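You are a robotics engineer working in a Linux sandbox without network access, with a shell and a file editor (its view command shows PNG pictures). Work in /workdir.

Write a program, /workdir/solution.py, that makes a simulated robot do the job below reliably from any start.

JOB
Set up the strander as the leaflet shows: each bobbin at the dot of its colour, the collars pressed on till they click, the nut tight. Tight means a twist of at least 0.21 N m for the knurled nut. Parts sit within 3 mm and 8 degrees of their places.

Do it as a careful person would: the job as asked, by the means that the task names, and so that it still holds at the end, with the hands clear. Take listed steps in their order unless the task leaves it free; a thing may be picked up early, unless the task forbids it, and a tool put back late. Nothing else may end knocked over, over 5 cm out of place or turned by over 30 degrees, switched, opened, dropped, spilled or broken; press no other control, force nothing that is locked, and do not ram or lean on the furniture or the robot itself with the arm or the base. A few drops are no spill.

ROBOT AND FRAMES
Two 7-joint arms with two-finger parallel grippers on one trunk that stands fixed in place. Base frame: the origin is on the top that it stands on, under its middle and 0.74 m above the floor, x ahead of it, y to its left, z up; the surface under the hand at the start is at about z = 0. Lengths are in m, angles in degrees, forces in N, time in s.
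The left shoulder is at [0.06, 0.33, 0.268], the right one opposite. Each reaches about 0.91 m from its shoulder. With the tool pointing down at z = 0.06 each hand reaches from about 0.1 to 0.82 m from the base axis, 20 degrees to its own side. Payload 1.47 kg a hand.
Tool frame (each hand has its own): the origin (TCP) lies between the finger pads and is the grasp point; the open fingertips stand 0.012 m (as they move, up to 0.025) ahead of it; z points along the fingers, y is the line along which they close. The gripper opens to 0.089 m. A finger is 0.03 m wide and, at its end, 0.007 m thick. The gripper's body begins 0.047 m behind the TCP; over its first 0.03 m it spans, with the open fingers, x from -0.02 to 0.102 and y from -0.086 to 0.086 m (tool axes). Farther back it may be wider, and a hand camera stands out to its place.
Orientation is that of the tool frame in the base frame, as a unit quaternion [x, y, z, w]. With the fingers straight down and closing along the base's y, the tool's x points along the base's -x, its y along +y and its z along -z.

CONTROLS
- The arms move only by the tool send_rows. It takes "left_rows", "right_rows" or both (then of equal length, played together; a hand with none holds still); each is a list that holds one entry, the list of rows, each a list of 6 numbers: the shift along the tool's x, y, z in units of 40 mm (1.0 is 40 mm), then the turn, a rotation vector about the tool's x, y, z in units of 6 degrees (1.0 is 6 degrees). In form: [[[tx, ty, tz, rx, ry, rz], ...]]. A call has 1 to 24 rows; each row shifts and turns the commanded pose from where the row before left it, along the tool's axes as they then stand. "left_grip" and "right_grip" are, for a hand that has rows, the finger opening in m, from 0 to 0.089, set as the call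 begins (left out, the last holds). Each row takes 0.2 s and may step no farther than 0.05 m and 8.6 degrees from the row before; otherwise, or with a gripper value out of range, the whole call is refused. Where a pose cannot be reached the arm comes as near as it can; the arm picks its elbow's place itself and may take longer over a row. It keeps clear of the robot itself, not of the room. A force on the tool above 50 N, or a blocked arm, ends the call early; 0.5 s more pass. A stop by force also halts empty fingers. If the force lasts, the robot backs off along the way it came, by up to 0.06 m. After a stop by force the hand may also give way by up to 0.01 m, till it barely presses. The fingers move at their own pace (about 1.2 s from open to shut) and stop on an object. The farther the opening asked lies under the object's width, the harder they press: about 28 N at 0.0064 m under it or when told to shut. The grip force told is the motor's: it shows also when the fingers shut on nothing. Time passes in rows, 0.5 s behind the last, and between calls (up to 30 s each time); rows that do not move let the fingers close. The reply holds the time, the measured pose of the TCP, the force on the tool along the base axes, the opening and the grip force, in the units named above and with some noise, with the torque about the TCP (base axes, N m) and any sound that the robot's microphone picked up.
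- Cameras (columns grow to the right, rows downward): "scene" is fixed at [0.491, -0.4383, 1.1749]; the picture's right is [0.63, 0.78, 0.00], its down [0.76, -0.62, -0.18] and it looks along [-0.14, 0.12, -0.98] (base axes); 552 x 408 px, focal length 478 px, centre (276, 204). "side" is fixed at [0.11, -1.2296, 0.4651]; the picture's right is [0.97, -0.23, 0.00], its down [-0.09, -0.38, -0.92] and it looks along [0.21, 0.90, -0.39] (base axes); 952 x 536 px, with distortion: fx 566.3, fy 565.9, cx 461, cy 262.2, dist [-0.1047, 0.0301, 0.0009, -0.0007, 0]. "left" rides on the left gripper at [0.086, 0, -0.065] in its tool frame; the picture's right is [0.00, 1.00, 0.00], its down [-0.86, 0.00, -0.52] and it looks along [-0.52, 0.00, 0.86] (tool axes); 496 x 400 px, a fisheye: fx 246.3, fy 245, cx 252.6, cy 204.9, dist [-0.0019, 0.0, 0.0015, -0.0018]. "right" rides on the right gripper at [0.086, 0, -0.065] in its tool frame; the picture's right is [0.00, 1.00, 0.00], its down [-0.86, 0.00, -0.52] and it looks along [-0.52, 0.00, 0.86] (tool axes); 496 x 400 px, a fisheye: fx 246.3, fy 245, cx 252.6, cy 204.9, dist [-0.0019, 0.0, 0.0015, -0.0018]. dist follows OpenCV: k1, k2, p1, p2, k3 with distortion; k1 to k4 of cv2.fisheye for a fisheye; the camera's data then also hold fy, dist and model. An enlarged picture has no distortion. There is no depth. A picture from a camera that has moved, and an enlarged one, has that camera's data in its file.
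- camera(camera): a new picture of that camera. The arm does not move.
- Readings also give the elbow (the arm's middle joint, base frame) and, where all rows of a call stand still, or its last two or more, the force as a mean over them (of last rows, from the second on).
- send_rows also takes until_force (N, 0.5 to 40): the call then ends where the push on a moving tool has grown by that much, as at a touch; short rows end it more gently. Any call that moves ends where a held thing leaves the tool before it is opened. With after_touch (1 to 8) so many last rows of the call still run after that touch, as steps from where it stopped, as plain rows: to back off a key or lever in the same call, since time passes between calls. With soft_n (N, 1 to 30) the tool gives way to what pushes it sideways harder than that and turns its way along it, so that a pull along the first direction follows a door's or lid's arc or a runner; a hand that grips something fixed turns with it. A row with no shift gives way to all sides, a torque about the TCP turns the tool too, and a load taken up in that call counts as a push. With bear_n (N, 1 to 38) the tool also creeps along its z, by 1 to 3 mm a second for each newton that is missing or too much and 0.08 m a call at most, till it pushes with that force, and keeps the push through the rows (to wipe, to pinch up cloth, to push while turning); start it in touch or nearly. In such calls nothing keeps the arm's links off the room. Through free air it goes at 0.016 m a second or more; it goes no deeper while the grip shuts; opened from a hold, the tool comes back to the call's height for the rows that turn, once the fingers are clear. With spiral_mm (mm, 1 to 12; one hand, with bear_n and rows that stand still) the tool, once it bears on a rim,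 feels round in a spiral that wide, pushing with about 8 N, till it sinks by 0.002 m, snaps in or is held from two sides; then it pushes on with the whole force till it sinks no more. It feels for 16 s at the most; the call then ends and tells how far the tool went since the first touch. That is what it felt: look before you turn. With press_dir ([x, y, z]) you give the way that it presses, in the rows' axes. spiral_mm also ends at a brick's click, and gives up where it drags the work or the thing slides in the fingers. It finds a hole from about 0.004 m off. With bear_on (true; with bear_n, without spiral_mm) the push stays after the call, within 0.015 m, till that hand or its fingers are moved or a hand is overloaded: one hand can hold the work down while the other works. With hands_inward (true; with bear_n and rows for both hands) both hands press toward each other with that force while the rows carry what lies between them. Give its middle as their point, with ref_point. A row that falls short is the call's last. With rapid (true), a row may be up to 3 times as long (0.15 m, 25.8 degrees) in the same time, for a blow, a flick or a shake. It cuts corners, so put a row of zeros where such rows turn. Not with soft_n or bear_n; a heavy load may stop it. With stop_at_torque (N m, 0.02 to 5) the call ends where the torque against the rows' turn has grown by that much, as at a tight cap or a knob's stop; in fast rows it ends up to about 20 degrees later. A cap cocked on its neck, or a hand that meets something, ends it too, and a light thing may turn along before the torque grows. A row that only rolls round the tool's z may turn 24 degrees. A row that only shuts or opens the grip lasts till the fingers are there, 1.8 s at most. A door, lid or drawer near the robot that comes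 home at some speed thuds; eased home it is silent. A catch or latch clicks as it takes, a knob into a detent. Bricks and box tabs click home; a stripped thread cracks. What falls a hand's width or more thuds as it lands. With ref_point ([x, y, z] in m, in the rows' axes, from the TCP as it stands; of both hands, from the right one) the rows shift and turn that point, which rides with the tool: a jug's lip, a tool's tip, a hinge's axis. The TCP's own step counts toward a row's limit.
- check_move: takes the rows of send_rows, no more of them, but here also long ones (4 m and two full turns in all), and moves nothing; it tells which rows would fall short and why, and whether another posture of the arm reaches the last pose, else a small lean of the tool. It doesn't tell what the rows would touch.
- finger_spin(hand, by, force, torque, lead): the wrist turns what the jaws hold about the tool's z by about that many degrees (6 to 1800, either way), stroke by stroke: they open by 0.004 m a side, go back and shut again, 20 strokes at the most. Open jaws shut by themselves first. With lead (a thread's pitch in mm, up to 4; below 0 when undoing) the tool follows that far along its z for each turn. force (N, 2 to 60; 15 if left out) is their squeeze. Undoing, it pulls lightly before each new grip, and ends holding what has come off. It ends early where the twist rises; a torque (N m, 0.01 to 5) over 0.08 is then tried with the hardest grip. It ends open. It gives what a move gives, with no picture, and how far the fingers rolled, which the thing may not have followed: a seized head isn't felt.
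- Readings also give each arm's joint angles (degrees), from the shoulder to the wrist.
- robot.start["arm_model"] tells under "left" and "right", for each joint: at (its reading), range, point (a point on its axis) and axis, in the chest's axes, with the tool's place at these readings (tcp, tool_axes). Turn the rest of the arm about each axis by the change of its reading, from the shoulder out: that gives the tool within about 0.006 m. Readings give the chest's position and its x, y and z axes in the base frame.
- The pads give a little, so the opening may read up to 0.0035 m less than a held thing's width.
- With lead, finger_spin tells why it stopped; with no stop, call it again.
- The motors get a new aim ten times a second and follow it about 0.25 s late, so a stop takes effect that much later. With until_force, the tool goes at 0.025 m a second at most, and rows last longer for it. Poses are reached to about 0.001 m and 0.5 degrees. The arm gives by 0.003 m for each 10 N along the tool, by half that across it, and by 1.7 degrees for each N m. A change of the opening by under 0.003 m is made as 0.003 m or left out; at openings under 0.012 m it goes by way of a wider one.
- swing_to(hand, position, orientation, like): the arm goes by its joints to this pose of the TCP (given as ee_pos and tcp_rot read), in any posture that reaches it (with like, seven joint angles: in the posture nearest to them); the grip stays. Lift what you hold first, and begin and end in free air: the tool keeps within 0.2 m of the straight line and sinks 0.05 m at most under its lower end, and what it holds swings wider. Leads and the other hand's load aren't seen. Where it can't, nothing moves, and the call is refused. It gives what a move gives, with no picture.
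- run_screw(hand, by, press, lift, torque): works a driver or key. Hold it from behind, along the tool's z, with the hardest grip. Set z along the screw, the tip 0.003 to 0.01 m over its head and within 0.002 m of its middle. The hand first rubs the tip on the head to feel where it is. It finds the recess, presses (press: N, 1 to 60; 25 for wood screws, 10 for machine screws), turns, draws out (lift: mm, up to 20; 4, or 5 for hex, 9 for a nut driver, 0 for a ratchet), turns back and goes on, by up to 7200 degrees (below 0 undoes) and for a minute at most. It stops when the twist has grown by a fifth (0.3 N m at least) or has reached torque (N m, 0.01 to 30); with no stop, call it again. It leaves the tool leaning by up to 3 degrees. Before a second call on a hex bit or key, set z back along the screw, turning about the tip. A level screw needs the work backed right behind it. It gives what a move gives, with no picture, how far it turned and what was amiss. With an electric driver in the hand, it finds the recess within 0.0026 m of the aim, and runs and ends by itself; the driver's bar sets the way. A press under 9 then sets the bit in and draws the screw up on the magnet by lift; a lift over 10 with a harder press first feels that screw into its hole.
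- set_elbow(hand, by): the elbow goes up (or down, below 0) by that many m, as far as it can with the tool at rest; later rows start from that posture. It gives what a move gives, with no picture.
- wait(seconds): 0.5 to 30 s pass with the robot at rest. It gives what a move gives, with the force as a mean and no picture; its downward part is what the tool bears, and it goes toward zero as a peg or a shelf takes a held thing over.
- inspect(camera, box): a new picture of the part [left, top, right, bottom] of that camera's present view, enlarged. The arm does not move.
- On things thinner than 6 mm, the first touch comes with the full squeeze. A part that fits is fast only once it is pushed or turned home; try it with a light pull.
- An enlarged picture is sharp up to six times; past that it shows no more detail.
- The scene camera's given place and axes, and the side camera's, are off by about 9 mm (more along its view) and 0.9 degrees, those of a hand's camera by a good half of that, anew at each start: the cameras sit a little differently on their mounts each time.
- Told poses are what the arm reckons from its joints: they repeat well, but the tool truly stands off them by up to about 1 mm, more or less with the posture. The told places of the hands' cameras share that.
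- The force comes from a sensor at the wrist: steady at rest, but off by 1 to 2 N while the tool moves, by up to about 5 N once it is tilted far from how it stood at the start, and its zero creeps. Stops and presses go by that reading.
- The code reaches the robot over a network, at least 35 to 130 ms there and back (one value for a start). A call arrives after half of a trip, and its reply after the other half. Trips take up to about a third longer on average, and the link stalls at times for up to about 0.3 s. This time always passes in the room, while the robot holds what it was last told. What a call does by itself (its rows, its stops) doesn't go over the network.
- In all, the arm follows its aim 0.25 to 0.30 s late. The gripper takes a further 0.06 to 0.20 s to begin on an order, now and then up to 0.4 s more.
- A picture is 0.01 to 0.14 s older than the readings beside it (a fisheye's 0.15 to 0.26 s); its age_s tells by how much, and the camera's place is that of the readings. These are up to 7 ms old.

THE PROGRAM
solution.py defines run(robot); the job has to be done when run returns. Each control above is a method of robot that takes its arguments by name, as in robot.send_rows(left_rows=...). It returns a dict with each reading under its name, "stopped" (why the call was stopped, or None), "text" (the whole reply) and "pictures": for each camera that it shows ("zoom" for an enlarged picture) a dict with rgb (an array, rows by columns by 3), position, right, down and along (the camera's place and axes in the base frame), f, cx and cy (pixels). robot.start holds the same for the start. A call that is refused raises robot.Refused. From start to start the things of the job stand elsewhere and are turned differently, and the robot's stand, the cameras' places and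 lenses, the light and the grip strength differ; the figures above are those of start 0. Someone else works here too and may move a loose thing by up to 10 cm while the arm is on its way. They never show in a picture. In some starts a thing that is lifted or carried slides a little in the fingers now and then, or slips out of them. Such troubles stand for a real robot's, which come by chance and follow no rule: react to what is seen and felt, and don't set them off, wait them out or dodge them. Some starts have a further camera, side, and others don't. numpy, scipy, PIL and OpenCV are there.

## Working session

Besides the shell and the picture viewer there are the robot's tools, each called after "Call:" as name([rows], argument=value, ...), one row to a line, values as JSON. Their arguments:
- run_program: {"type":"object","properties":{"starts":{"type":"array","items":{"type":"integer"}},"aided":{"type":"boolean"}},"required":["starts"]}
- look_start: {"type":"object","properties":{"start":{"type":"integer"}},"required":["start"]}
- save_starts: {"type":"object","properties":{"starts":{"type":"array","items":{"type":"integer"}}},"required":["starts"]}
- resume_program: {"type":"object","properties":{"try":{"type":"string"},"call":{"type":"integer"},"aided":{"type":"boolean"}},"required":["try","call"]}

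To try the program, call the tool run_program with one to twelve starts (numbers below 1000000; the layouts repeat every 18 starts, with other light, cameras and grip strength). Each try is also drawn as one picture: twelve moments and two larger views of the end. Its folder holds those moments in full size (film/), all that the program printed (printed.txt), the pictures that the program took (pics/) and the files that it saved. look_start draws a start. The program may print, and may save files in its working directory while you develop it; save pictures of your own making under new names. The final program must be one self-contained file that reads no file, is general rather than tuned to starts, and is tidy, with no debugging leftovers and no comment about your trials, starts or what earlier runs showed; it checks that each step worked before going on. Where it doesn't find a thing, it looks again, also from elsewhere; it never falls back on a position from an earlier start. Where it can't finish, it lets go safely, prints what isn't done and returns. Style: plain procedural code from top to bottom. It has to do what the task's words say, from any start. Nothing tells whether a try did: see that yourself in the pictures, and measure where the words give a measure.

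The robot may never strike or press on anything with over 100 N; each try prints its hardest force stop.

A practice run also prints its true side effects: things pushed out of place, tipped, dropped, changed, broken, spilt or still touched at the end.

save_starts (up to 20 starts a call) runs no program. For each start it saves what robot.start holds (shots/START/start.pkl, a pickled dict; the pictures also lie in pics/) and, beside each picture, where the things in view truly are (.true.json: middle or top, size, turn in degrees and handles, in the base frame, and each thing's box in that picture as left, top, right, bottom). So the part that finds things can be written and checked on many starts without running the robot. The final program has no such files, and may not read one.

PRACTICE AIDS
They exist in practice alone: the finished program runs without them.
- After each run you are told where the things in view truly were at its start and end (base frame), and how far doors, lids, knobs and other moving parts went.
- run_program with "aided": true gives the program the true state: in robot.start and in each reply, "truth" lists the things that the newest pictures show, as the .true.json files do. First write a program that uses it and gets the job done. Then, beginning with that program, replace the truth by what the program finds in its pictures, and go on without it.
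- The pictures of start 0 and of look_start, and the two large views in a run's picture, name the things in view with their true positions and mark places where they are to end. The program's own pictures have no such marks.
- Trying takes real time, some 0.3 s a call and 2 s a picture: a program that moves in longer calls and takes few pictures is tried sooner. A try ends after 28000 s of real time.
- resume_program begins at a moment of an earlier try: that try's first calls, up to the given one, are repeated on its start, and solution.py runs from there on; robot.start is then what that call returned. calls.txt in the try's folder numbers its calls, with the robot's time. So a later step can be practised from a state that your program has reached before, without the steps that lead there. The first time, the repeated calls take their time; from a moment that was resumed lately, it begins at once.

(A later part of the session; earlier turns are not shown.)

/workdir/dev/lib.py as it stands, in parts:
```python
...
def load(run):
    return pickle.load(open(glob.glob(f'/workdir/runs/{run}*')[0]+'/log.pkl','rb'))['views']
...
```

```bash
cd /workdir && cat dev/seg.sh; J=1 dev/seg.sh 021_start2 160 490 230 | head -150
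```

```text
#!/bin/bash
# seg.sh run t0 t1 [width]
awk -v a=$2 -v b=$3 '$1>=a && $1<=b' $(ls -d /workdir/runs/$1*|head -1)/trace.txt | grep -vE "NOT IN|park" | sed -E "s/  +/ /g; s/np.float64//g; s/array//g; s/\[ /[/g; s/ \]/]/g; s/, /,/g; s/the force on the tool changed by as much.*/TOUCH/; s/stopped in row/row/; s/; the commanded pose.*//; s/,'press_dir': \[[^]]*\]//; s/true-believed \(tool\)//" | { [ -z "$J" ] && sed -E "s/ J \[[^]]*\]//" || cat; } | cut -c1-${4:-190}
 160.7 send_ r 17 [0.5383 -0.4886 0.2814 -14.932 0.0149] F [-0.6,0.3,-0.2] w 0.0889 J [-4,5,-15,102,1,73,-4] 
 164.7 send_ r 17 [0.5809 -0.1665 0.2411 22.8446 -0.1123] F [-0.7,-0.1,0.0] w 0.0889 J [15,14,3,97,-1,69,-5] 
 168.7 send_ r 17 [0.4118 0.1417 0.2001 60.2575 0.2141] F [-0.5,-0.6,-0.5] w 0.0889 J [38,25,19,90,-9,66,-2] 
 169.5 send_ r 1 [0.4119 0.1414 0.1977 60.2575 0.2141] F [-0.8,0.0,-0.2] w 0.0889 J [38,25,19,90,-9,66,-2] 
 170.3 send_ r 1 [0.4154 0.1413 0.1963 60.2574 -0.3132] F [-0.7,-0.3,0.0] w 0.0889 J [38,26,19,89,-9,67,-2] 
 171.3 picture 16 camera right
 171.3 look_at (([0.4234,0.1551,0.]),16)
 171.3 find ('red bobbin',([0.4206,0.1563,0.]),0)
 171.3 plan ('red bobbin',([0.4206,0.1563,0.]),'right','cost 0.0',([60.,0.]),'to',([0.2368,-0.0498,0.04]))
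 173.6 send_ r 1 {'right_grip': 0.062} [0.4152 0.1414 0.1959 59.8452 -0.3128] F [-0.7,-0.4,0.2] w 0.0619 J [38,26,19,89,-9,67,-1] 
 174.6 send_ r 2 [0.4206 0.1559 0.1954 59.8449 -0.2557] F [-0.8,0.0,-0.3] w 0.0619 J [39,29,19,84,-10,68,0] 
 175.8 send_ r 3 [0.4204 0.1563 0.1064 59.8452 -0.3128] F [-0.9,0.2,-0.1] w 0.0619 J [40,34,17,91,-12,56,1] 
 176.9 picture 17 inspect right
 176.9 measure ('red bobbin',([0.1,-1. ,0.]),(0.0),1.0)
 177.8 send_ r 1 [0.4205 0.155 0.106 59.8452 -0.3128] F [-1.1,0.1,-0.2] w 0.0619 J [39,34,17,92,-12,56,1] 
 181.2 send_ r 14 {'until_force': 6} [0.4208 0.1548 0.0406 59.8452 -0.3128] F [-0.6,-0.2,0.3] w 0.0619 J [40,40,16,93,-14,49,2] 
 182.9 send_ r 1 {'right_grip': 0.044} [0.4208 0.1548 0.0407 59.8452 -0.3128] F [-0.5,-0.3,0.4] w 0.0515 J [40,40,16,93,-14,49,2] 
 184.1 send_ r 2 [0.4214 0.1552 0.1066 59.8452 -0.3128] F [-0.2,0.3,-1.8] w 0.0515 J [39,34,18,91,-12,56,1] 
 184.1 take ('red bobbin',([-0.0003,-0.0003,0.0407,59.8452,-0.3128]))
 187.3 send_ r 13 [0.4213 0.1543 0.1111 120.099 50.0212] F [-0.4,0.0,-2.6] w 0.0515 J [-12,55,63,107,5,35,-90] 
 188.9 set_e r {'by': 0.15} [0.4217 0.1546 0.111 120.0753 49.3594] F [-0.8,-0.1,-2.2] w 0.0515 J [18,34,26,104,50,48,-117] ['right hand out of reach,approached as far as the arm can: row 1']
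 189.7 send_ r 1 [0.4211 0.1547 0.1107 120.1407 49.3977] F [-0.4,-0.1,-2.1] w 0.0515 J [18,35,26,104,49,48,-117] 
 190.8 send_ r 1 {'right_grip': 0.062} [0.4208 0.155 0.111 120.1266 49.7852] F [-0.3,-0.5,-0.4] w 0.0619 J [17,35,26,104,50,48,-118] 
 192.0 send_ r 1 {'right_grip': 0.044} [0.4208 0.155 0.111 120.1266 49.7852] F [-0.2,-0.4,-0.4] w 0.0439 J [17,35,26,104,50,48,-118] 
 193.2 send_ r 1 {'right_grip': 0.062} [0.4208 0.155 0.111 120.1266 49.7852] F [-0.2,-0.3,-0.4] w 0.0619 J [17,35,26,104,50,48,-118] 
 194.1 send_ r 1 [0.4202 0.1548 0.1295 120.2443 49.7815] F [-0.2,-0.5,-0.7] w 0.0619 J [17,32,26,104,49,49,-116] 
 196.6 send_ r 9 [0.4204 0.1571 0.2649 119.8994 -0.2556] F [-0.3,0.0,-0.3] w 0.0619 J [45,27,12,75,-6,78,-63] 
 197.4 send_ r 1 [0.4202 0.1572 0.2647 119.8994 -0.2556] F [-0.3,0.1,-0.2] w 0.0619 J [45,27,12,75,-6,78,-63] 
 198.4 picture 18 camera right
 198.4 look_at (([0.4208,0.155 ,0.]),15)
 198.4 strays_in ('red bobbin',[[0.429,0.149,0.0]])
 201.7 send_ r 10 [0.437 0.1526 0.2144 59.9021 -0.0993] F [-0.3,-0.1,0.0] w 0.0619 J [49,29,3,80,-2,71,-7] 
 204.1 send_ r 9 [0.4533 0.1492 0.1595 0.1142 0.1142] F [-0.2,0.0,0.0] w 0.0619 J [57,33,-8,83,5,64,48] 
 204.9 send_ r 1 [0.4534 0.1488 0.1524 -0.0005 0.1146] F [-0.4,-0.4,-0.5] w 0.0619 J [57,33,-8,84,5,64,48] 
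 205.9 picture 19 inspect right
 205.9 pose_in ('red bobbin','sure 0.78',([0.4286,0.1523,0.]),90,118,'TRUE',[('red core bob',[0.429,0.152,0.026],90)])
 205.9 recover 
 213.1 send_ r 10 [0.4347 0.161 0.1523 60.0019 -0.1719] F [-0.5,-0.3,-0.1] w 0.0619 J [50,33,3,84,-2,63,-6] 
 215.5 send_ r 9 [0.4171 0.1726 0.1526 120.0981 -0.1414] F [-0.2,-0.3,-0.3] w 0.0619 J [43,33,15,85,-9,63,-60] 
 216.3 send_ r 1 [0.417 0.1727 0.1528 119.9988 -0.1412] F [-0.4,-0.5,-0.1] w 0.0619 J [43,33,15,85,-9,63,-60] 
 217.3 picture 20 inspect right
 217.3 pose_in ('red bobbin','sure 0.78',([0.4282,0.1526,0.]),90,118,'TRUE',[('red core bob',[0.429,0.152,0.026],90)])
 217.3 find ('red bobbin',([0.4282,0.1526,0.]),90)
 217.3 plan_righting ('red bobbin',([0.4282,0.1526,0.]),90,118,'left','cost 2.1',([0.,65.]),'to',(([0.5 ,0.35,0.]),0,330.0))
 228.6 send_ r 19 [0.5645 -0.1561 0.2094 67.9839 0.0619] F [-0.3,-0.4,-0.5] w 0.0619 J [19,13,0,104,0,63,-49] 
 233.2 send_ r 19 [0.5021 -0.4791 0.2663 13.3259 -0.0133] F [-0.4,-0.7,-0.6] w 0.0619 J [0,-2,-18,113,-1,69,-31] 
 233.9 send_ r 1 [0.5032 -0.4788 0.26 13.7809 0.0862] F [-0.4,-0.2,-0.1] w 0.0619 J [0,-2,-18,114,-1,68,-32] 
 238.1 send_ r 18 [0.3133 -0.6816 0.3125 -38.1742 0.1791] F [-0.3,-0.3,-0.3] w 0.0619 J [-14,-12,-37,113,-7,76,-10] 
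 242.3 send_ r 18 [0.0606 -0.7505 0.3624 -89.8379 0.3242] F [-0.3,-0.4,-0.3] w 0.0619 J [-33,-18,-47,107,-13,86,12] 
 243.4 set_e r {'by': 0.15} [0.0608 -0.7502 0.362 -89.8379 0.4862] F [-0.5,-0.8,0.0] w 0.0619 J [-50,-14,-34,107,-8,84,7] ['right hand out of reach,approached as far as the arm can: row 1']
 244.2 send_ r 1 [0.0607 -0.7502 0.3623 -89.8379 0.4862] F [-0.5,-0.8,-0.3] w 0.0619 J [-50,-14,-34,107,-8,84,7] 
 245.0 send_ r 1 [0.0599 -0.75 0.3596 -89.8379 -0.1621] F [-0.2,-0.6,-0.2] w 0.0619 J [-50,-14,-34,107,-8,85,7] 
 246.3 send_ l 1 {'left_grip': 0.062} [0.0608 0.7501 0.3582 90. 0.] F [0.2,0.6,0.2] w 0.0619 J [-46,-14,-38,107,-9,84,8] 
 249.8 send_ l 14 [0.318 0.6546 0.2794 99.4123 -8.3565] F [-0.1,0.6,0.0] w 0.0619 J [-33,-8,-20,115,3,78,46] 
 253.0 send_ l 13 [0.4584 0.4235 0.1937 108.4463 -16.7385] F [0.2,0.3,0.0] w 0.0619 J [-18,-8,-3,133,19,58,77] 
 256.2 send_ l 13 [0.4252 0.1583 0.1091 117.9619 -24.8787] F [-0.1,0.4,-0.1] w 0.0619 J [5,-9,19,153,51,23,96] 
 256.9 send_ l 1 [0.4254 0.1583 0.1023 117.8082 -24.8873] F [0.2,0.3,0.0] w 0.0619 J [5,-7,19,153,53,22,94] 
 257.7 send_ l 1 [0.4253 0.1583 0.1047 117.8422 -24.9253] F [0.1,0.6,-0.2] w 0.0619 J [5,-8,19,153,52,22,95] 
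 258.8 picture 21 inspect left
 258.8 measure ('red bobbin',([0.2,0.5,-0.]),(117.7),0.78)
 259.8 send_ l 1 [0.4254 0.1594 0.1047 117.3838 -24.9495] F [0.1,0.5,-0.4] w 0.0619 J [5,-8,18,153,52,23,94] 
 263.2 send_ l 14 {'until_force': 6} [0.4256 0.1597 0.0395 117.3838 -24.9495] F [0.0,0.1,0.1] w 0.0619 J [7,6,20,150,73,13,73] 
 264.5 send_ l 1 {'left_grip': 0.044} [0.4256 0.1597 0.0396 117.3838 -24.9495] F [0.3,0.6,0.3] w 0.0512 J [7,6,20,150,73,13,73] 
 265.5 send_ l 2 [0.4243 0.1602 0.1044 117.2966 -24.7829] F [0.3,0.5,-2.5] w 0.0512 J [6,-8,18,153,52,23,94] 
 265.5 take ('red bobbin',([-0.0136,-0.0001,0.0321,0.1094,65.051]))
 269.0 send_ l 17 [0.4885 0.3108 0.1147 68.092 52.4324] F [-0.6,0.5,0.6] w 0.0429 J [5,10,20,136,-67,64,141] ['row 15 (left hand): the held thing left the tool
 269.0 SETBACK in set_down the left hand was row 15 (left hand): the held thing left the tool
 270.2 send_ l 1 {'left_grip': 0.062} [0.4885 0.3108 0.1147 68.092 52.4324] F [-0.5,0.4,0.6] w 0.0619 J [5,10,20,136,-67,64,141] 
 271.1 send_ l 1 [0.4883 0.3112 0.1328 68.0629 52.3054] F [-0.2,0.6,0.4] w 0.0619 J [5,7,20,136,-65,64,138] 
 273.6 send_ l 9 [0.4899 0.3123 0.2636 59.9024 -0.0724] F [-0.2,0.4,0.0] w 0.0619 J [1,-9,1,121,0,68,62] 
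 274.4 send_ l 1 [0.4898 0.3123 0.2635 59.9021 0.027] F [0.1,0.5,0.1] w 0.0619 J [1,-9,1,121,0,68,62] 
 275.4 picture 22 camera left
 275.4 look_at (([0.4885,0.3108,0.]),15)
 275.4 strays_in ('red bobbin',[[0.453,0.181,0.0]])
 278.6 send_ l 10 [0.4762 0.1808 0.1631 -0.3445 -0.2302] F [0.0,0.6,-0.3] w 0.0619 J [12,0,8,129,0,52,20] 
 279.4 send_ l 1 [0.476 0.1815 0.1514 -0.115 -0.2294] F [0.0,0.7,-0.1] w 0.0619 J [11,1,8,130,0,50,20] 
 280.5 picture 23 inspect left
 280.5 pose_in ('red bobbin','sure 0.82',([0.4574,0.1869,0.]),90,70,'TRUE',[('red core bob',[0.457,0.187,0.026],90)])
 280.5 recover 
 287.4 send_ l 12 [0.4632 0.2104 0.1518 75.0464 -0.1607] F [-0.3,0.5,-0.1] w 0.0619 J [9,-4,8,134,1,49,91] 
 288.2 send_ l 1 [0.4632 0.2102 0.1519 74.7947 -0.1607] F [-0.1,0.2,-0.1] w 0.0619 J [9,-4,8,134,1,49,91] 
 289.2 picture 24 inspect left
 289.2 pose_in ('red bobbin','sure 0.75',([0.4572,0.1871,0.]),90,70,'TRUE',[('red core bob',[0.457,0.187,0.026],90)])
 289.2 find ('red bobbin',([0.4572,0.1871,0.]),90)
 289.2 plan_righting ('red bobbin',([0.4572,0.1871,0.]),90,70,'left','cost 1.1',([0.,58.]),'to',(([0.5,0.2,0.]),0,300.0))
 298.2 send_ l 1 {'left_grip': 0.062} [0.4632 0.2102 0.1519 74.7947 -0.1607] F [-0.1,0.4,-0.1] w 0.0619 J [9,-4,8,134,1,49,91] 
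 300.0 send_ l 6 [0.4608 0.1952 0.1139 69.5726 -32.1229] F [0.3,0.3,-0.4] w 0.0619 J [3,8,1,130,37,58,50] 
 301.0 send_ l 1 [0.4598 0.1953 0.1043 69.4838 -32.0341] F [0.0,0.5,-0.3] w 0.0619 J [3,9,2,131,38,56,49] 
 302.0 picture 25 inspect left
 302.0 measure ('red bobbin',([0. ,0.2,0.]),(67.0),0.13)
 303.0 send_ l 1 [0.4601 0.1954 0.1043 67.0701 -32.0132] F [0.1,0.6,-0.4] w 0.0619 J [3,10,2,129,36,58,48] 
 306.4 send_ l 14 {'until_force': 6} [0.4606 0.1957 0.0395 67.0964 -32.074] F [0.1,0.5,-0.3] w 0.0619 J [3,18,2,130,40,50,42] 
 307.6 send_ l 1 {'left_grip': 0.044} [0.4606 0.1957 0.0393 67.0701 -32.0132] F [0.1,0.5,-0.2] w 0.0439 J [3,18,2,130,40,50,42] 
 308.9 send_ l 1 {'left_grip': 0.062} [0.4606 0.1957 0.0393 67.0701 -32.0132] F [0.1,0.4,-0.2] w 0.0619 J [3,18,2,130,40,50,42] 
 308.9 SETBACK in take the fingers missed the red bobbin
 308.9 recover 
 310.1 send_ l 2 [0.46 0.1952 0.0889 67.0701 -32.0132] F [-0.1,0.5,-1.0] w 0.0619 J [3,12,2,130,37,56,46] 
 311.9 send_ l 6 [0.4694 0.209 0.1515 60.2575 -0.2141] F [-0.1,0.2,-0.1] w 0.0619 J [12,-2,4,133,1,49,76] 
 312.6 send_ l 1 [0.4695 0.2091 0.1515 60.2574 -0.3132] F [0.0,0.3,-0.1] w 0.0619 J [12,-2,4,133,1,49,76] 
 313.7 picture 26 inspect left
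 313.7 pose_in ('red bobbin','sure 0.21',([0.4568,0.1863,0.]),90,91,'TRUE',[])
 318.4 send_ l 1 [0.4687 0.2091 0.1642 60.2574 -0.3132] F [0.1,0.1,0.0] w 0.0619 J [12,-4,4,132,1,51,76] 
 321.0 send_ l 10 [0.4563 0.1904 0.2641 120.1551 -0.0421] F [0.0,0.4,0.2] w 0.0619 J [9,-11,10,122,2,68,138] 
 321.8 send_ l 1 [0.4565 0.1899 0.2637 120.155 0.015] F [-0.2,0.4,0.1] w 0.0619 J [9,-11,10,122,2,68,138] 
 322.8 picture 27 camera left
 322.8 look_at (([0.4572,0.1873,0.]),14)
 322.8 strays_in ('red bobbin',[[0.417,0.145,0.0]])
 326.1 send_ l 10 [0.4494 0.1674 0.2133 60.0019 0.1719] F [-0.2,0.7,0.3] w 0.0619 J [14,-8,8,128,1,60,82] 
 328.5 send_ l 9 [0.4416 0.1457 0.158 0.1144 -0.1144] F [0.2,0.3,0.2] w 0.0619 J [18,-3,7,133,0,51,26] 
 329.3 send_ l 1 [0.4417 0.1457 0.1515 0.3435 -0.1139] F [-0.1,0.7,0.2] w 0.0619 J [18,-3,7,133,0,50,26] 
 330.3 picture 28 inspect left
 330.3 pose_in ('red bobbin','sure 0.74',([0.4219,0.1466,0.]),90,22,'TRUE',[('red core bob',[0.421,0.146,0.026],90)])
 337.2 send_ l 4 [0.4451 0.154 0.1517 15.0603 -0.0836] F [-0.3,0.1,0.0] w 0.0619 J [18,-3,7,134,0,50,39] 
 338.0 send_ l 1 [0.4451 0.1537 0.1516 14.9318 -0.0838] F [-0.4,0.0,0.1] w 0.0619 J [18,-3,7,134,0,50,39] 
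 339.1 picture 29 inspect left
 339.1 pose_in ('red bobbin','sure 0.74',([0.4215,0.1468,-0.]),90,22,'TRUE',[('red core bob',[0.421,0.146,0.026],90)])
 339.1 find ('red bobbin',([0.4215,0.1468,-0.]),90)
 339.1 plan_righting ('red bobbin',([0.4215,0.1468,-0.]),90,22,'left','cost 1.8',([0.,65.]),'to',(([0.5 ,0.25,0.]),0,300.0))
 349.6 send_ l 1 {'left_grip': 0.062} [0.4451 0.1537 0.1516 14.9318 -0.0838] F [-0.1,0.1,0.0] w 0.0619 J [18,-3,7,134,0,50,39] 
 351.2 send_ l 5 [0.4276 0.1499 0.1172 22.3249 -24.9601] F [0.0,0.6,0.0] w 0.0619 J [14,12,4,121,16,68,31] 
 352.0 send_ l 1 [0.4272 0.1501 0.1051 22.3201 -25.0698] F [-0.2,0.6,0.0] w 0.0619 J [14,13,4,122,16,66,31] 
 353.0 picture 30 inspect left
 353.0 measure ('red bobbin',([0.5,-0. ,0.]),(22.3),0.92)
 354.1 send_ l 1 [0.4287 0.1499 0.1054 22.3249 -24.9601] F [0.0,0.5,-0.2] w 0.0619 J [14,13,4,122,16,66,31] 
 354.8 send_ l 1 [0.4276 0.1499 0.105 22.4347 -24.9553] F [0.1,0.5,-0.1] w 0.0619 J [14,13,5,122,16,66,31] 
 358.2 send_ l 14 {'until_force': 6} [0.4277 0.1496 0.0396 22.3249 -24.9601] F [-0.1,0.6,0.0] w 0.0619 J [14,21,5,124,17,56,29] 
 359.9 send_ l 1 {'left_grip': 0.044} [0.4275 0.1496 0.0394 22.3201 -25.0698] F [-0.1,0.8,0.4] w 0.0515 J [14,21,5,124,17,56,29] 
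 361.1 send_ l 2 [0.4277 0.1499 0.1046 22.3249 -24.9601] F [0.0,0.8,-2.0] w 0.0515 J [13,13,5,122,16,66,31] 
 361.1 take ('red bobbin',([-0.0134,-0. ,0.0312,0.0024,64.9302]))
 363.8 send_ l 10 [0.4647 0.2022 0.1192 -18.9182 19.8349] F [0.1,0.6,-1.9] w 0.0515 J [16,-8,1,154,2,14,-3] 
 366.2 send_ l 9 [0.4933 0.2617 0.1064 -60.0251 64.9446] F [0.5,1.0,-2.4] w 0.0515 J [83,-62,-99,152,28,9,-116] 
 368.2 set_e l {'by': 0.15} [0.4941 0.2624 0.1062 -60.0071 64.8075] F [0.7,0.9,-2.3] w 0.0515 J [119,-14,-133,145,87,52,-151] 
 369.0 send_ l 1 [0.4931 0.2622 0.0961 -60.0071 64.8075] F [0.6,1.1,-2.2] w 0.0515 J [119,-16,-133,145,87,50,-153] 
 370.1 send_ l 2 [0.4933 0.2619 0.0508 -60.1213 64.6934] F [0.4,1.0,-2.3] w 0.0515 J [122,-28,-137,142,88,45,-161] 
 372.4 send_ l 9 {'until_force': 5,'soft_n': 2} [0.4937 0.2625 0.0319 -60.0251 64.9446] F [0.1,1.3,-0.3] w 0.0515 J [122,-32,-138,141,88,43,-164] ["row 9 (left hand): TOUCH
 372.4 lower 0.7 mm
 373.6 send_ l 1 {'left_grip': 0.062} [0.4937 0.2625 0.0318 -60.0251 64.9446] F [0.5,1.2,-0.3] w 0.0619 J [122,-32,-138,141,88,43,-164] 
 374.7 send_ l 2 [0.4935 0.2621 0.0963 -60.0071 64.8075] F [0.2,1.2,-0.4] w 0.0619 J [118,-17,-132,145,87,50,-153] 
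 374.7 set_down ('red bobbin',0)
 374.7 plan ('red bobbin',([0.5 ,0.25,0.]),'left','cost 0.6',([90.,0.]),'to',([0.2368,-0.0498,0.04]))
 375.8 send_ l 1 [0.4936 0.2621 0.1019 -60.109 64.9095] F [0.3,0.9,-0.6] w 0.0619 J [117,-15,-132,145,87,51,-152] 
 379.8 send_ l 17 [0.4861 0.2419 0.1959 29.7963 -0.0813] F [0.0,0.3,-0.2] w 0.0619 J [101,40,-102,124,42,71,9] 
 381.0 set_e l {'by': 0.15} [0.4862 0.2417 0.1958 29.7963 -0.0813] F [-0.2,0.5,-0.1] w 0.0619 J [116,15,-108,127,17,59,28] ['left hand out of reach,approached as far as the arm can: row 1']
 381.8 send_ l 1 [0.4862 0.2416 0.1958 29.7965 0.0589] F [-0.3,0.6,0.1] w 0.0619 J [116,15,-108,127,17,59,28] 
 382.9 picture 31 camera left
 382.9 look_at (([0.5 ,0.25,0.]),16)
 385.4 send_ l 6 [0.5252 0.2523 0.1598 -0.1149 -0.3439] F [-0.2,0.5,0.0] w 0.0619 J [120,-16,-107,122,-19,55,24] 
 386.4 set_e l {'by': 0.15} [0.5249 0.2521 0.1598 -0.0003 -0.3438] F [0.2,0.3,0.2] w 0.0619 J [128,-11,-116,122,-13,54,19] ['left hand out of reach,approached as far as the arm can: row 1']
 387.2 send_ l 1 [0.5251 0.2519 0.1514 -0.0003 -0.3438] F [-0.2,0.3,0.2] w 0.0619 J [128,-13,-116,123,-14,53,20] 
 388.2 picture 32 inspect left
```

```bash
cd /workdir && J=1 dev/seg.sh 021_start2 388 490 200 | tail -32; echo; J=1 dev/seg.sh 021_start9 270 300 200 | tail -12
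```

```text
 442.4 picture 34 camera right
 442.4 look_at (([0.1739,-0.2997,0.]),14)
 442.4 strays_in ('blue bobbin',[])
 446.2 send_ r 13 [0.2513 -0.0704 0.2592 -75.0461 0.1818] F [-0.1,-0.3,0.1] w 0.0619 J [53,-30,1,140,0,70,129] 
 449.2 send_ r 12 [0.199 0.1593 0.2587 -60.1514 -9.6821] F [0.6,-0.6,0.3] w 0.0619 J [62,1,9,112,8,60,128] 
 450.0 send_ r 1 [0.1988 0.1589 0.2582 -60.1467 -9.781] F [0.4,-0.3,-0.2] w 0.0619 J [62,1,9,112,8,60,128] 
 451.0 picture 35 camera right
 451.0 look_at (([0.1746,0.2003,0.]),16)
 451.0 strays_in ('blue bobbin',[])
 451.0 plan ('blue bobbin',([0.2326,0.1247,0.]),'right','cost 1.2',([165.,0.]),'to',([0.2804,-0.1256,0.04]))
 456.0 send_ r 17 [0.2076 0.0941 0.2298 49.2261 -5.1334] F [0.4,-0.2,-0.4] w 0.0619 J [59,0,11,116,2,69,20] 
 460.0 send_ r 17 [0.2488 0.1206 0.1976 164.9391 -0.2573] F [-0.1,-0.6,0.1] w 0.0619 J [54,6,13,116,-2,59,-96] 
 460.8 send_ r 1 [0.2486 0.1206 0.1951 164.8251 -0.2726] F [0.1,-0.5,0.0] w 0.0619 J [54,6,13,116,-2,59,-96] 
 461.8 picture 36 camera right
 461.8 look_at (([0.2326,0.1247,0.]),16)
 461.8 find ('blue bobbin',([0.2315,0.1247,0.]),0)
 461.8 plan ('blue bobbin',([0.2315,0.1247,0.]),'right','cost 1.2',([165.,0.]),'to',([0.2804,-0.1256,0.04]))
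 463.6 send_ r 1 {'right_grip': 0.062} [0.2487 0.1206 0.1953 164.8254 -0.2575] F [0.0,-0.4,-0.1] w 0.0619 J [54,6,13,116,-2,59,-96] 
 465.1 send_ r 4 [0.226 0.1263 0.1497 164.7115 -0.2729] F [0.1,-0.6,0.0] w 0.0619 J [62,8,8,120,-2,52,-93] 
 466.1 send_ r 2 [0.226 0.1264 0.1046 164.8251 -0.2726] F [-0.1,-0.3,0.1] w 0.0619 J [62,13,9,123,-3,45,-92] 
 467.1 picture 37 inspect right
 467.1 measure ('blue bobbin',([0.7,0.2,0.]),(0.0),1.0)
 468.0 send_ r 1 [0.2269 0.1261 0.1051 164.7118 -0.2577] F [0.1,-0.6,-0.2] w 0.0619 J [62,13,9,123,-3,45,-92] 
 471.5 send_ r 14 {'until_force': 6} [0.2269 0.1266 0.041 164.8251 -0.2726] F [0.0,-0.4,-0.1] w 0.0619 J [62,21,8,125,-6,35,-91] 
 473.4 send_ r 1 {'right_grip': 0.044} [0.2268 0.1265 0.0411 164.8251 -0.2726] F [0.2,-0.1,-0.3] w 0.0512 J [62,21,8,125,-6,35,-91] 
 474.5 send_ r 2 [0.2268 0.1266 0.1058 164.8251 -0.2726] F [0.0,-0.6,-2.0] w 0.0512 J [60,13,10,123,-4,45,-92] 
 474.5 take ('blue bobbin',([-0.0054,0.0017,0.0411,164.8251,-0.2726]))
 477.6 send_ r 12 [0.2092 0.0791 0.1135 95.1326 24.9232] F [-0.1,-0.1,-1.6] w 0.0512 J [58,-5,13,150,45,15,-66] 
 481.4 send_ r 11 [0.2217 0.1142 0.1137 36.4229 45.9597] F [0.1,-0.7,-1.7] w 0.0512 J [119,21,-23,139,86,-32,-30] ["right hand out of reach,approached as far as the arm can: row 10 (row 10: the arm wo
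 482.2 send_ r 2 [0.222 0.114 0.1139 36.4229 45.9597] F [0.0,-0.7,-2.0] w 0.0512 J [119,21,-23,139,86,-32,-30] ["right hand out of reach,approached as far as the arm can: row 1 (row 1: the arm would m
 483.0 send_ r 2 [0.222 0.1141 0.114 36.4229 45.9597] F [-0.1,-0.6,-1.8] w 0.0512 J [119,21,-23,139,86,-32,-30] ["right hand out of reach,approached as far as the arm can: row 1 (row 1: the arm would 
 483.8 send_ r 2 [0.222 0.1141 0.1139 36.4229 45.9597] F [0.2,-0.6,-1.9] w 0.0512 J [119,21,-23,139,86,-32,-30] ["right hand out of reach,approached as far as the arm can: row 1 (row 1: the arm would 

 272.4 picture 26 inspect left
 272.4 measure ('blue bobbin',([0.6,0.4,0.]),(0.0),1.0)
 273.5 send_ l 1 [0.2162 0.358 0.1069 150.0041 10.1265] F [-0.1,0.0,0.3] w 0.062 J [-12,-57,12,178,5,67,141] 
 274.3 send_ l 1 [0.2163 0.3592 0.108 150.1044 9.7669] F [-0.4,0.1,0.1] w 0.062 J [-13,-57,12,178,5,67,141] 
 278.1 send_ l 14 {'until_force': 6} [0.2166 0.3592 0.0426 150.1069 9.8772] F [-0.3,0.3,0.5] w 0.062 J [22,-45,-41,181,-43,54,174] 
 280.0 send_ l 1 {'left_grip': 0.044} [0.2166 0.3592 0.0426 150.1164 9.8478] F [-0.1,-0.1,0.6] w 0.0516 J [22,-45,-41,181,-43,54,174] 
 281.0 send_ l 2 [0.2156 0.3589 0.1072 149.9766 9.8547] F [-0.1,0.1,-1.9] w 0.0516 J [22,-62,-31,176,-31,75,171] 
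 281.0 take ('blue bobbin',([0.0083,-0.0047,0.0426,150.1164,9.8478]))
 285.6 send_ l 19 [0.3146 0.3763 0.2648 43.4198 34.473] F [-0.6,0.4,-2.2] w 0.0516 J [48,-76,-20,164,-53,89,86] 
 286.8 set_e l {'by': 0.15} [0.3142 0.3768 0.2638 43.6094 34.3385] F [-0.4,0.3,-1.8] w 0.0516 J [22,-71,-6,167,-38,71,71] ['left hand out of reach,approached as far as the arm can: row 1']
 291.0 send_ l 18 [0.2164 0.3599 0.144 -69.7291 59.9538] F [0.1,0.0,-1.9] w 0.0516 J [-4,-88,-90,168,-30,86,-90] 
 292.8 set_e l {'by': 0.15} [0.2166 0.3591 0.1445 -69.7291 59.9538] F [-0.1,0.2,-1.8] w 0.0516 J [-4,-86,-89,168,-28,85,-92] 
```

```bash
cd /workdir && grep -nE "SETBACK|NOT IN|plan_righting|pose_in|strays" runs/021_start5/trace.txt | sed -E "s/  +/ /g; s/np.float64//g; s/array//g" | cut -c1-200 | head -90
```

```text
118: 174.5 strays_in ('red bobbin', [])
130: 185.3 pose_in ('red bobbin', 'sure 0.74', ([0.4293, 0.1673, 0. ]), 0, 0, 'TRUE', [('red core bob', [0.429, 0.167, 0.025], 0)])
142: 212.4 NOT IN REACH left [0.1817 0.3283 0.1958 0. 0. ] 21 (row 20: the arm would meet the robot's body; short by 0.005 m and 0.0 degrees; no clear p
174: 250.8 strays_in ('blue bobbin', [[0.208, 0.399, 0.0]])
180: 256.3 pose_in ('blue bobbin', 'sure 0.81', ([0.2066, 0.4018, 0. ]), 90, 116, 'TRUE', [('blue core bo', [0.207, 0.402, 0.026], 90)])
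188: 270.1 pose_in ('blue bobbin', 'sure 0.73', ([0.2068, 0.402 , 0. ]), 90, 116, 'TRUE', [('blue core bo', [0.207, 0.402, 0.026], 90)])
190: 270.1 plan_righting ('blue bobbin', ([0.2068, 0.402 , 0. ]), 90, 296, 'left', 'cost 2.5', ([ 0., 58.]), 'to', (([0.25, 0.45, 0. ]), 0, 90.0))
227: 322.1 pose_in ('blue bobbin', 'sure 0.72', ([0.2505, 0.448 , 0. ]), 0, 0, 'TRUE', [('blue core bo', [0.251, 0.448, 0.025], 180)])
263: 362.6 strays_in ('yellow bobbin', [[0.375, 0.132, 0.038]])
269: 369.8 pose_in ('yellow bobbin', 'sure 0.29', ([0.3737, 0.1362, 0.038 ]), 90, 73, 'TRUE', [])
275: 379.1 pose_in ('yellow bobbin', 'sure 0.29', ([0.3772, 0.1377, 0.038 ]), 90, 150, 'TRUE', [])
281: 389.3 pose_in ('yellow bobbin', 'sure 0.31', ([0.3814, 0.1377, 0.038 ]), 90, 24, 'TRUE', [])
289: 406.0 pose_in ('yellow bobbin', 'sure 0.25', ([0.376 , 0.1317, 0.038 ]), 90, 90, 'TRUE', [])
305: 427.2 pose_in ('yellow bobbin', 'sure 0.70', ([0.4212, 0.3417, 0. ]), 0, 0, 'TRUE', [('yellow core ', [0.422, 0.342, 0.025], 0)])
342: 467.1 strays_in ('green bobbin', [])
355: 479.9 pose_in ('green bobbin', 'sure 0.71', ([0.4379, 0.4174, 0. ]), 0, 0, 'TRUE', [('green core b', [0.439, 0.418, 0.025], 0)])
359: 479.9 NOT IN REACH left [ 0.1375 0.4289 0.1958 45. 0. ] 21 (row 20: the arm would meet the robot's body; short by 0.018 m and 1.0 degrees; another po
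370: 495.4 NOT IN REACH left [ 0.1539 0.447 0.0426 45. -10. ] 4 (row 4: the arm would meet the robot's body; short by 0.015 m and 0.0 degrees; another pos
381: 508.0 NOT IN REACH left [ 0.1529 0.4444 0.1141 -35. 50. ] 19 (row 9: the arm would meet the robot's body; short by 0.001 m and 7.0 degrees; another pos
382: 508.0 NOT IN REACH left [ 0.1529 0.4444 0.1141 145. 50. ] 21 (row 9: the arm would meet the robot's body; short by 0.002 m and 5.0 degrees; another pos
398: 527.0 strays_in ('brown bobbin', [])
412: 540.7 pose_in ('brown bobbin', 'sure 0.73', ([0.1392, 0.518 , 0. ]), 0, 0, 'TRUE', [('brown core b', [0.14, 0.518, 0.025], 180)])
455: 613.8 strays_in ('white bobbin', [[0.155, 0.51, 0.0]])
469: 644.6 pose_in ('white bobbin', 'sure 0.70', ([0.1392, 0.5179, 0. ]), 0, 0, 'TRUE', [('brown core b', [0.14, 0.518, 0.025], 180)])
495: 713.8 pose_in ('white bobbin', 'sure 0.78', ([0.282 , 0.2964, 0. ]), 0, 0, 'TRUE', [('white core b', [0.282, 0.296, 0.025], 0)])
517: 766.2 SETBACK in look_at the left hand falls short
518: 766.2 SETBACK in find the left hand falls short
522: 766.2 NOT IN REACH left [ 0.3784 -0.1515 0.1958 315. 0. ] 6 (row 2: joint 1 at its end (1 is at the shoulder); short by 0.017 m and 3.0 degrees; anoth
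523: 766.2 NOT IN REACH left [ 0.3818 -0.149 0.1958 300. 0. ] 6 (row 2: joint 1 at its end (1 is at the shoulder); short by 0.016 m and 2.0 degrees; anoth
524: 766.2 NOT IN REACH left [ 0.3759 -0.1549 0.1958 330. 0. ] 7 (row 2: joint 1 at its end (1 is at the shoulder); short by 0.014 m and 6.0 degrees; anoth
531: 773.1 NOT IN REACH left [ 0.4143 -0.1667 0.1375 0. 0. ] 10 (row 4: joint 1 at its end (1 is at the shoulder); short by 0.009 m and 4.0 degrees; anoth
532: 773.1 NOT IN REACH left [ 0.4135 -0.173 0.1375 345. 0. ] 8 (row 3: joint 1 at its end (1 is at the shoulder); short by 0.007 m and 2.0 degrees; anoth
533: 773.1 NOT IN REACH left [ 0.4135 -0.1605 0.1375 15. 0. ] 12 (row 5: joint 1 at its end (1 is at the shoulder); short by 0.009 m and 6.0 degrees; anoth
534: 773.1 NOT IN REACH left [ 0.3921 -0.1667 0.1398 0. 10. ] 10 (row 5: joint 1 at its end (1 is at the shoulder); short by 0.009 m and 5.0 degrees; anoth
535: 773.1 NOT IN REACH left [ 0.4111 -0.1787 0.1375 330. 0. ] 7 (row 3: joint 1 at its end (1 is at the shoulder); short by 0.016 m and 3.0 degrees; anoth
536: 773.1 NOT IN REACH left [ 0.3921 -0.1672 0.1398 345. 10. ] 8 (row 4: joint 1 at its end (1 is at the shoulder); short by 0.007 m and 3.0 degrees; anoth
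537: 773.1 NOT IN REACH left [ 0.4111 -0.1547 0.1375 30. 0. ] 14 (row 5: joint 1 at its end (1 is at the shoulder); short by 0.003 m and 3.0 degrees; anoth
538: 773.1 NOT IN REACH left [ 0.3921 -0.1663 0.1398 15. 10. ] 12 (row 5: joint 1 at its end (1 is at the shoulder); short by 0.004 m and 3.0 degrees; anoth
539: 773.1 NOT IN REACH left [ 0.4072 -0.1837 0.1375 315. 0. ] 7 (row 3: joint 1 at its end (1 is at the shoulder); short by 0.016 m and 2.0 degrees; anoth
540: 773.1 NOT IN REACH left [ 0.3919 -0.1677 0.1398 330. 10. ] 6 (row 3: joint 1 at its end (1 is at the shoulder); short by 0.006 m and 1.0 degrees; anoth
541: 773.1 NOT IN REACH left [ 0.4023 -0.1875 0.1375 300. 0. ] 7 (row 3: joint 1 at its end (1 is at the shoulder); short by 0.016 m and 3.0 degrees; anoth
542: 773.1 NOT IN REACH left [ 0.3916 -0.168 0.1398 315. 10. ] 6 (row 4: joint 1 at its end (1 is at the shoulder); short by 0.023 m and 0.0 degrees; anoth
543: 773.1 SETBACK in find the left hand finds no way
566: 815.7 pose_in ('collar', 'sure 0.76', ([ 0.2699, -0.2409, 0. ]), 0, 0, 'TRUE', [('locking coll', [0.27, -0.241, 0.008], 0)])
584: 852.5 SETBACK in look_at the left hand falls short
585: 852.5 SETBACK in find the left hand falls short
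610: 895.3 pose_in ('collar', 'sure 0.76', ([ 0.2028, -0.1567, 0. ]), 0, 0, 'TRUE', [('locking coll', [0.202, -0.157, 0.008], 0)])
646: 934.8 strays_in ('nut', [[0.164, -0.298, 0.0], [0.39, -0.164, 0.0]])
651: 940.6 pose_in ('nut', 'sure 0.40', ([ 0.3935, -0.1666, 0. ]), 180, 180, 'TRUE', [])
656: 956.0 pose_in ('nut', 'sure 0.36', ([ 0.3913, -0.1638, 0. ]), 180, 180, 'TRUE', [])
661: 967.8 pose_in ('nut', 'sure 0.37', ([ 0.3899, -0.1638, 0. ]), 180, 180, 'TRUE', [])
667: 984.8 pose_in ('nut', 'sure 0.35', ([ 0.3898, -0.1695, 0. ]), 180, 180, 'TRUE', [])
673:1000.0 pose_in ('nut', 'sure 0.36', ([ 0.1668, -0.2994, 0. ]), 0, 0, 'TRUE', [])
679:1015.1 pose_in ('nut', 'sure 0.38', ([ 0.1685, -0.2981, 0. ]), 180, 180, 'TRUE', [])
685:1026.4 pose_in ('nut', 'sure 0.36', ([ 0.1685, -0.298 , 0. ]), 180, 180, 'TRUE', [])
692:1041.0 pose_in ('nut', 'sure 0.39', ([ 0.1684, -0.3 , 0. ]), 180, 180, 'TRUE', [])
706:1061.8 pose_in ('nut', 'sure 0.59', ([ 0.3496, -0.3265, 0. ]), 180, 180, 'TRUE', [('knurled nut', [0.349, -0.327, 0.011], 180)])
708:1061.8 plan_righting ('nut', ([ 0.3496, -0.3265, 0. ]), 180, 420, 'left', 'cost 5.1', ([ 180., -115.]), 'to', (([ 0.35, -0.35, 0. ]), 90, 240.0))
729:1114.7 SETBACK in take the left hand falls short
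732:1114.7 NOT IN REACH left [ 0.3723 -0.2872 0.1335 60. -10. ] 21 (row 6: joint 1 at its end (1 is at the shoulder); short by 0.004 m and 8.0 degrees; anoth
733:1114.7 NOT IN REACH left [ 0.3512 -0.3274 0.1418 330. 10. ] 18 (row 4: joint 1 at its end (1 is at the shoulder); short by 0.004 m and 3.0 degrees; anoth
734:1114.7 NOT IN REACH left [ 0.3613 -0.2826 0.1335 75. -10. ] 21 (row 6: joint 1 at its end (1 is at the shoulder); short by 0.004 m and 13.0 degrees; anot
735:1114.7 NOT IN REACH left [ 0.3509 -0.3278 0.1418 315. 10. ] 16 (row 3: joint 1 at its end (1 is at the shoulder); short by 0.005 m and 4.0 degrees; anoth
736:1114.7 NOT IN REACH left [ 0.3505 -0.3281 0.1418 300. 10. ] 15 (row 2: joint 1 at its end (1 is at the shoulder); short by 0.003 m and 2.0 degrees; anoth
737:1114.7 NOT IN REACH left [ 0.3817 -0.2944 0.1335 45. -10. ] 21 (row 6: joint 1 at its end (1 is at the shoulder); short by 0.004 m and 13.0 degrees; anot
738:1114.7 NOT IN REACH left [ 0.3501 -0.3283 0.1418 285. 10. ] 13 (row 2: joint 1 at its end (1 is at the shoulder); short by 0.007 m and 5.0 degrees; anoth
739:1114.7 NOT IN REACH left [ 0.3514 -0.327 0.1418 345. 10. ] 20 (row 5: joint 1 at its end (1 is at the shoulder); short by 0.006 m and 6.0 degrees; anoth
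740:1114.7 NOT IN REACH left [ 0.3496 -0.2811 0.1335 90. -10. ] 21 (row 6: joint 1 at its end (1 is at the shoulder); short by 0.004 m and 12.0 degrees; anot
741:1114.7 NOT IN REACH left [ 0.3496 -0.3283 0.1418 270. 10. ] 12 (row 2: joint 1 at its end (1 is at the shoulder); short by 0.008 m and 6.0 degrees; anoth
742:1114.7 NOT IN REACH left [ 0.3662 -0.2647 0.2088 75. 0. ] 21 (row 7: joint 1 at its end (1 is at the shoulder); short by 0.009 m and 15.0 degrees; anot
749:1130.6 pose_in ('nut', 'sure 0.65', ([ 0.3479, -0.3247, 0. ]), 180, 180, 'TRUE', [('knurled nut', [0.349, -0.327, 0.011], 180)])
751:1130.6 plan_righting ('nut', ([ 0.3479, -0.3247, 0. ]), 180, 480, 'right', 'cost 5.2', ([ 180., -122.]), 'to', (([ 0.35, -0.35, 0. ]), 90, 120.0))
788:1203.7 pose_in ('nut', 'sure 0.55', ([ 0.3509, -0.3503, 0. ]), 90, 120, 'TRUE', [('knurled nut', [0.351, -0.351, 0.014], 90)])
790:1203.7 plan_righting ('nut', ([ 0.3509, -0.3503, 0. ]), 90, 120, 'right', 'cost 1.6', ([ 0., 65.]), 'to', (([ 0.35, -0.3 , 0. ]), 0, 60.0))
802:1225.9 NOT IN REACH right [ 0.3382 -0.3117 0.0265 404.7987 64.8431] 20 (row 20: the arm would meet the robot's body; short by 0.051 m and 0.0 degrees; another po
833:1281.6 pose_in ('nut', 'sure 0.66', ([ 0.3498, -0.2992, 0. ]), 0, 0, 'TRUE', [('knurled nut', [0.351, -0.3, 0.011], 0)])
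878:1359.0 strays_in ('nut', [[0.164, -0.299, 0.0]])
885:1366.8 pose_in ('nut', 'sure 0.41', ([ 0.1688, -0.2992, 0. ]), 180, 180, 'TRUE', [])
890:1381.9 pose_in ('nut', 'sure 0.38', ([ 0.1683, -0.2982, 0. ]), 180, 180, 'TRUE', [])
895:1392.5 pose_in ('nut', 'sure 0.38', ([ 0.1683, -0.2982, 0. ]), 180, 180, 'TRUE', [])
901:1406.8 pose_in ('nut', 'sure 0.41', ([ 0.1681, -0.3003, 0. ]), 180, 180, 'TRUE', [])
914:1426.0 pose_in ('nut', 'sure 0.57', ([ 0.3267, -0.2673, 0. ]), 180, 180, 'TRUE', [('knurled nut', [0.326, -0.268, 0.011], 180)])
916:1426.0 plan_righting ('nut', ([ 0.3267, -0.2673, 0. ]), 180, 510, 'right', 'cost 5.1', ([ 180., -115.]), 'to', (([ 0.35, -0.25, 0. ]), 90, 150.0))
919:1438.2 NOT IN REACH right [ 0.3122 -0.2589 0.0261 690. 65. ] 14 (row 8: the arm would meet the robot's body; short by 0.006 m and 7.0 degrees; another pos
920:1438.2 NOT IN REACH right [ 0.3121 -0.2588 0.0279 690. 58. ] 13 (row 8: the arm would meet the robot's body; short by 0.003 m and 3.0 degrees; another pos
945:1471.9 pose_in ('nut', 'sure 0.50', ([ 0.3494, -0.2493, 0. ]), 90, 151, 'TRUE', [('knurled nut', [0.349, -0.25, 0.014], 90)])
954:1496.2 pose_in ('nut', 'sure 0.69', ([ 0.3493, -0.25 , 0. ]), 90, 151, 'TRUE', [('knurled nut', [0.349, -0.25, 0.014], 90)])
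956:1496.2 plan_righting ('nut', ([ 0.3493, -0.25 , 0. ]), 90, 151, 'right', 'cost 1.2', ([ 0., 58.]), 'to', (([ 0.35, -0.25, 0. ]), 0, 60.0))
971:1531.9 NOT IN REACH right [ 0.338 -0.2619 0.0288 404.923 58.0646] 21 (row 20: the arm would meet the robot's body; short by 0.012 m and 7.0 degrees; another po
1003:1587.6 pose_in ('nut', 'sure 0.61', ([ 0.3491, -0.2491, 0. ]), 0, 0, 'TRUE', [('knurled nut', [0.35, -0.249, 0.011], 0)])
```

```bash
cd /workdir && python3 -c "
import pickle,numpy as np
np.set_printoptions(precision=4,suppress=True)
s=pickle.load(open('shots/0/start.pkl','rb'))
for h in ('left','right'):
    m=s['arm_model'][h]
    for k,v in m.items(): print(h,k,np.array(v).round(4).tolist())
"; J=1 dev/seg.sh 021_start5 714 775 220 | head -30; cat dev/lib.py
```

```text
left at [39.65, -0.17, 5.76, 91.64, 0.01, 88.55, -134.65]
left range [[-175.0, 175.0], [-116.0, 118.0], [-175.0, 175.0], [-3.0, 181.0], [-175.0, 175.0], [-95.0, 178.0], [-175.0, 175.0]]
left point [[0.06, 0.33, 0.0], [0.06, 0.33, 0.0], [0.0593, 0.3306, 0.293], [0.0962, 0.2932, 0.2932], [0.3379, 0.0479, 0.3619], [0.3379, 0.0479, 0.3619], [0.3912, -0.0062, 0.2648]]
left axis [[0.0, 0.0, -1.0], [0.6381, 0.7699, 0.0], [0.0023, -0.0019, -1.0], [0.7122, 0.702, 0.0003], [-0.7017, 0.712, 0.0257], [0.7122, 0.702, 0.0001], [0.0002, -0.0003, 1.0]]
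 721.2 send_ r 1 [0.3063 0.2977 0.1714 -0.1146 0.4584] F [0.0,0.1,0.8] w 0.0621 J [61,47,14,59,-11,75,74] 
 725.6 send_ r 18 [0.5315 0.0325 0.1932 -17.8319 0.0599] F [0.1,0.0,0.4] w 0.0621 J [32,26,7,89,-3,65,57] 
 729.8 send_ r 18 [0.5812 -0.2867 0.2359 -36.2538 -0.0337] F [0.0,0.0,0.5] w 0.0621 J [10,10,-6,104,2,66,40] 
 734.1 send_ r 18 [0.4753 -0.5526 0.2784 -54.9242 0.0977] F [0.1,0.1,0.4] w 0.0621 J [-7,-2,-21,110,0,71,27] 
 738.1 send_ r 17 [0.2867 -0.7087 0.3176 -72.1812 -0.0675] F [0.1,0.1,0.5] w 0.0621 J [-21,-9,-35,110,-5,77,18] 
 742.2 send_ r 17 [0.0589 -0.7514 0.3556 -89.8379 0.0002] F [0.3,0.0,0.3] w 0.0621 J [-35,-17,-47,107,-12,85,11] 
 743.4 set_e r {'by': 0.15} [0.0594 -0.7515 0.3553 -89.8379 -0.1621] F [0.0,0.0,0.5] w 0.0621 J [-51,-13,-34,108,-8,84,6] ['right hand out of reach,approached as far as the arm can: row 1']
 744.3 send_ r 1 [0.0594 -0.7515 0.3555 -89.8379 -0.1621] F [0.2,0.0,0.4] w 0.0621 J [-51,-13,-34,107,-8,84,6] 
 745.1 send_ r 1 [0.0604 -0.7499 0.36 -89.8379 0.] F [0.2,0.1,0.5] w 0.0621 J [-51,-14,-34,107,-8,84,7] 
 749.5 send_ l 18 [0.3334 0.6979 0.3208 52.4638 -0.1028] F [0.2,-0.4,-0.7] w 0.0621 J [67,8,-124,106,6,78,-6] 
 753.6 send_ l 17 [0.5362 0.4743 0.2797 14.8181 -0.2124] F [0.1,-0.6,-1.0] w 0.0621 J [96,-12,-107,104,-12,74,7] 
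 754.5 set_e l {'by': 0.15} [0.5366 0.4742 0.2799 14.8183 -0.0988] F [0.1,-0.6,-0.9] w 0.0621 J [96,-12,-107,103,-12,74,7] ['left hand out of reach,approached as far as the arm can: row 1']
 758.6 send_ l 17 [0.5647 0.1483 0.2386 -22.8448 -0.2474] F [0.1,-0.6,-0.7] w 0.0621 J [142,-29,-109,98,-29,74,17] 
 759.8 set_e l {'by': 0.15} [0.5647 0.1484 0.239 -22.7323 -0.1124] F [0.3,-0.5,-0.4] w 0.0621 J [152,-20,-125,99,-17,70,9] ['left hand out of reach,approached as far as the arm can: row 1']
 763.6 send_ l 17 [0.4167 -0.1141 0.2033 -54.9244 -0.1017] F [0.3,-0.3,-0.8] w 0.0621 J [175,-60,-90,90,-60,90,31] ['left hand out of reach,approached as far as the arm can: row 15 (row 15: joint 1 at its end (1 is at th
 764.5 send_ l 2 [0.4159 -0.115 0.2036 -54.9244 -0.1017] F [0.5,-0.5,-0.9] w 0.0621 J [176,-60,-90,90,-60,90,31] ['left hand out of reach,approached as far as the arm can: row 1 (row 1: joint 1 at its end (1 is at the sh
 765.3 send_ l 2 [0.4158 -0.115 0.2036 -54.9244 -0.1017] F [0.4,-0.4,-0.9] w 0.0621 J [176,-60,-90,90,-60,90,31] ['left hand out of reach,approached as far as the arm can: row 1 (row 1: joint 1 at its end (1 is at the sh
 766.2 send_ l 2 [0.4146 -0.1161 0.2035 -55.438 0.3147] F [0.2,-0.6,-0.6] w 0.0621 J [175,-60,-90,91,-60,89,30] ['left hand out of reach,approached as far as the arm can: row 1 (row 1: joint 1 at its end (1 is at the sho
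 766.2 SETBACK in look_at the left hand falls short
 766.2 SETBACK in find the left hand falls short
 766.2 recover 
 766.2 plan ('collar',([0.3898,-0.1629,0.]),'left','cost 0.9',([315.,0.]),'to',([0.2805,0.1261,0.091]))
 769.8 send_ l 4 [0.3547 -0.1277 0.1945 -44.9379 9.881] F [0.4,-0.8,-0.4] w 0.0621 J [168,-54,-88,109,-63,74,52] 
 771.2 set_e l {'by': 0.15} [0.3545 -0.1277 0.1942 -44.8234 9.8414] F [0.2,-0.7,-0.7] w 0.0621 J [175,-24,-110,112,-33,54,35] ['left hand out of reach,approached as far as the arm can: row 1']
 772.0 send_ l 1 [0.3555 -0.1276 0.1897 -44.8285 9.9904] F [0.1,-0.9,-0.5] w 0.0621 J [174,-26,-109,113,-34,53,36] 
 773.1 picture 54 camera left
 773.1 look_at (([0.3898,-0.1629,0.]),16)
 773.1 SETBACK in find the left hand finds no way
 773.1 recover 
 773.1 plan ('collar',([0.2713,-0.2394,0.]),'right','cost 0.8',([60.,0.]),'to',([0.2805,0.1261,0.091]))
import pickle,json,glob,sys,time,os,copy
exec(''.join(open(f).read()+'\n' for f in sorted(glob.glob('/workdir/src/*.py'))))
np.set_printoptions(precision=4, suppress=True, linewidth=200)
job.shoulder={'left':np.array([.06,.33,.268]),'right':np.array([.06,-.33,.268])}
def load(run):
    return pickle.load(open(glob.glob(f'/workdir/runs/{run}*')[0]+'/log.pkl','rb'))['views']
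def restore(v,mount=None):
    job.gain=v['gain'];job.mount=mount or v['mount'];job.__dict__.update(pickle.loads(v['state']))
    for p in (job.seated or [])+(job.loose or []): p.pitch=getattr(p,'pitch',0)
    return as_view(v['camera'],v['picture'])
def save(name,ims,cols,scale=1):
    ims=[cv2.resize(np.uint8(np.clip(i,0,255)),None,fx=scale,fy=scale,interpolation=cv2.INTER_AREA if scale<1 else cv2.INTER_CUBIC) for i in ims]
    h=max(i.shape[0] for i in ims);w=max(i.shape[1] for i in ims)
    ims=[np.pad(i,((0,h-i.shape[0]),(0,w-i.shape[1]),(0,0))) for i in ims]
    while len(ims)%cols: ims.append(0*ims[0])
    cv2.imwrite('/workdir/pics/'+name,np.vstack([np.hstack(ims[k:k+cols]) for k in range(0,len(ims),cols)])[...,::-1])Traceback (most recent call last):
  File "<string>", line 7, in <module>
    for k,v in m.items(): print(h,k,np.array(v).round(4).tolist())
                                    ~~~~~~~~~~~~~~~~~^^^
numpy._core._exceptions._UFuncOutputCastingError: Cannot cast ufunc 'multiply' output from dtype('float64') to dtype('bool') with casting rule 'same_kind'
```

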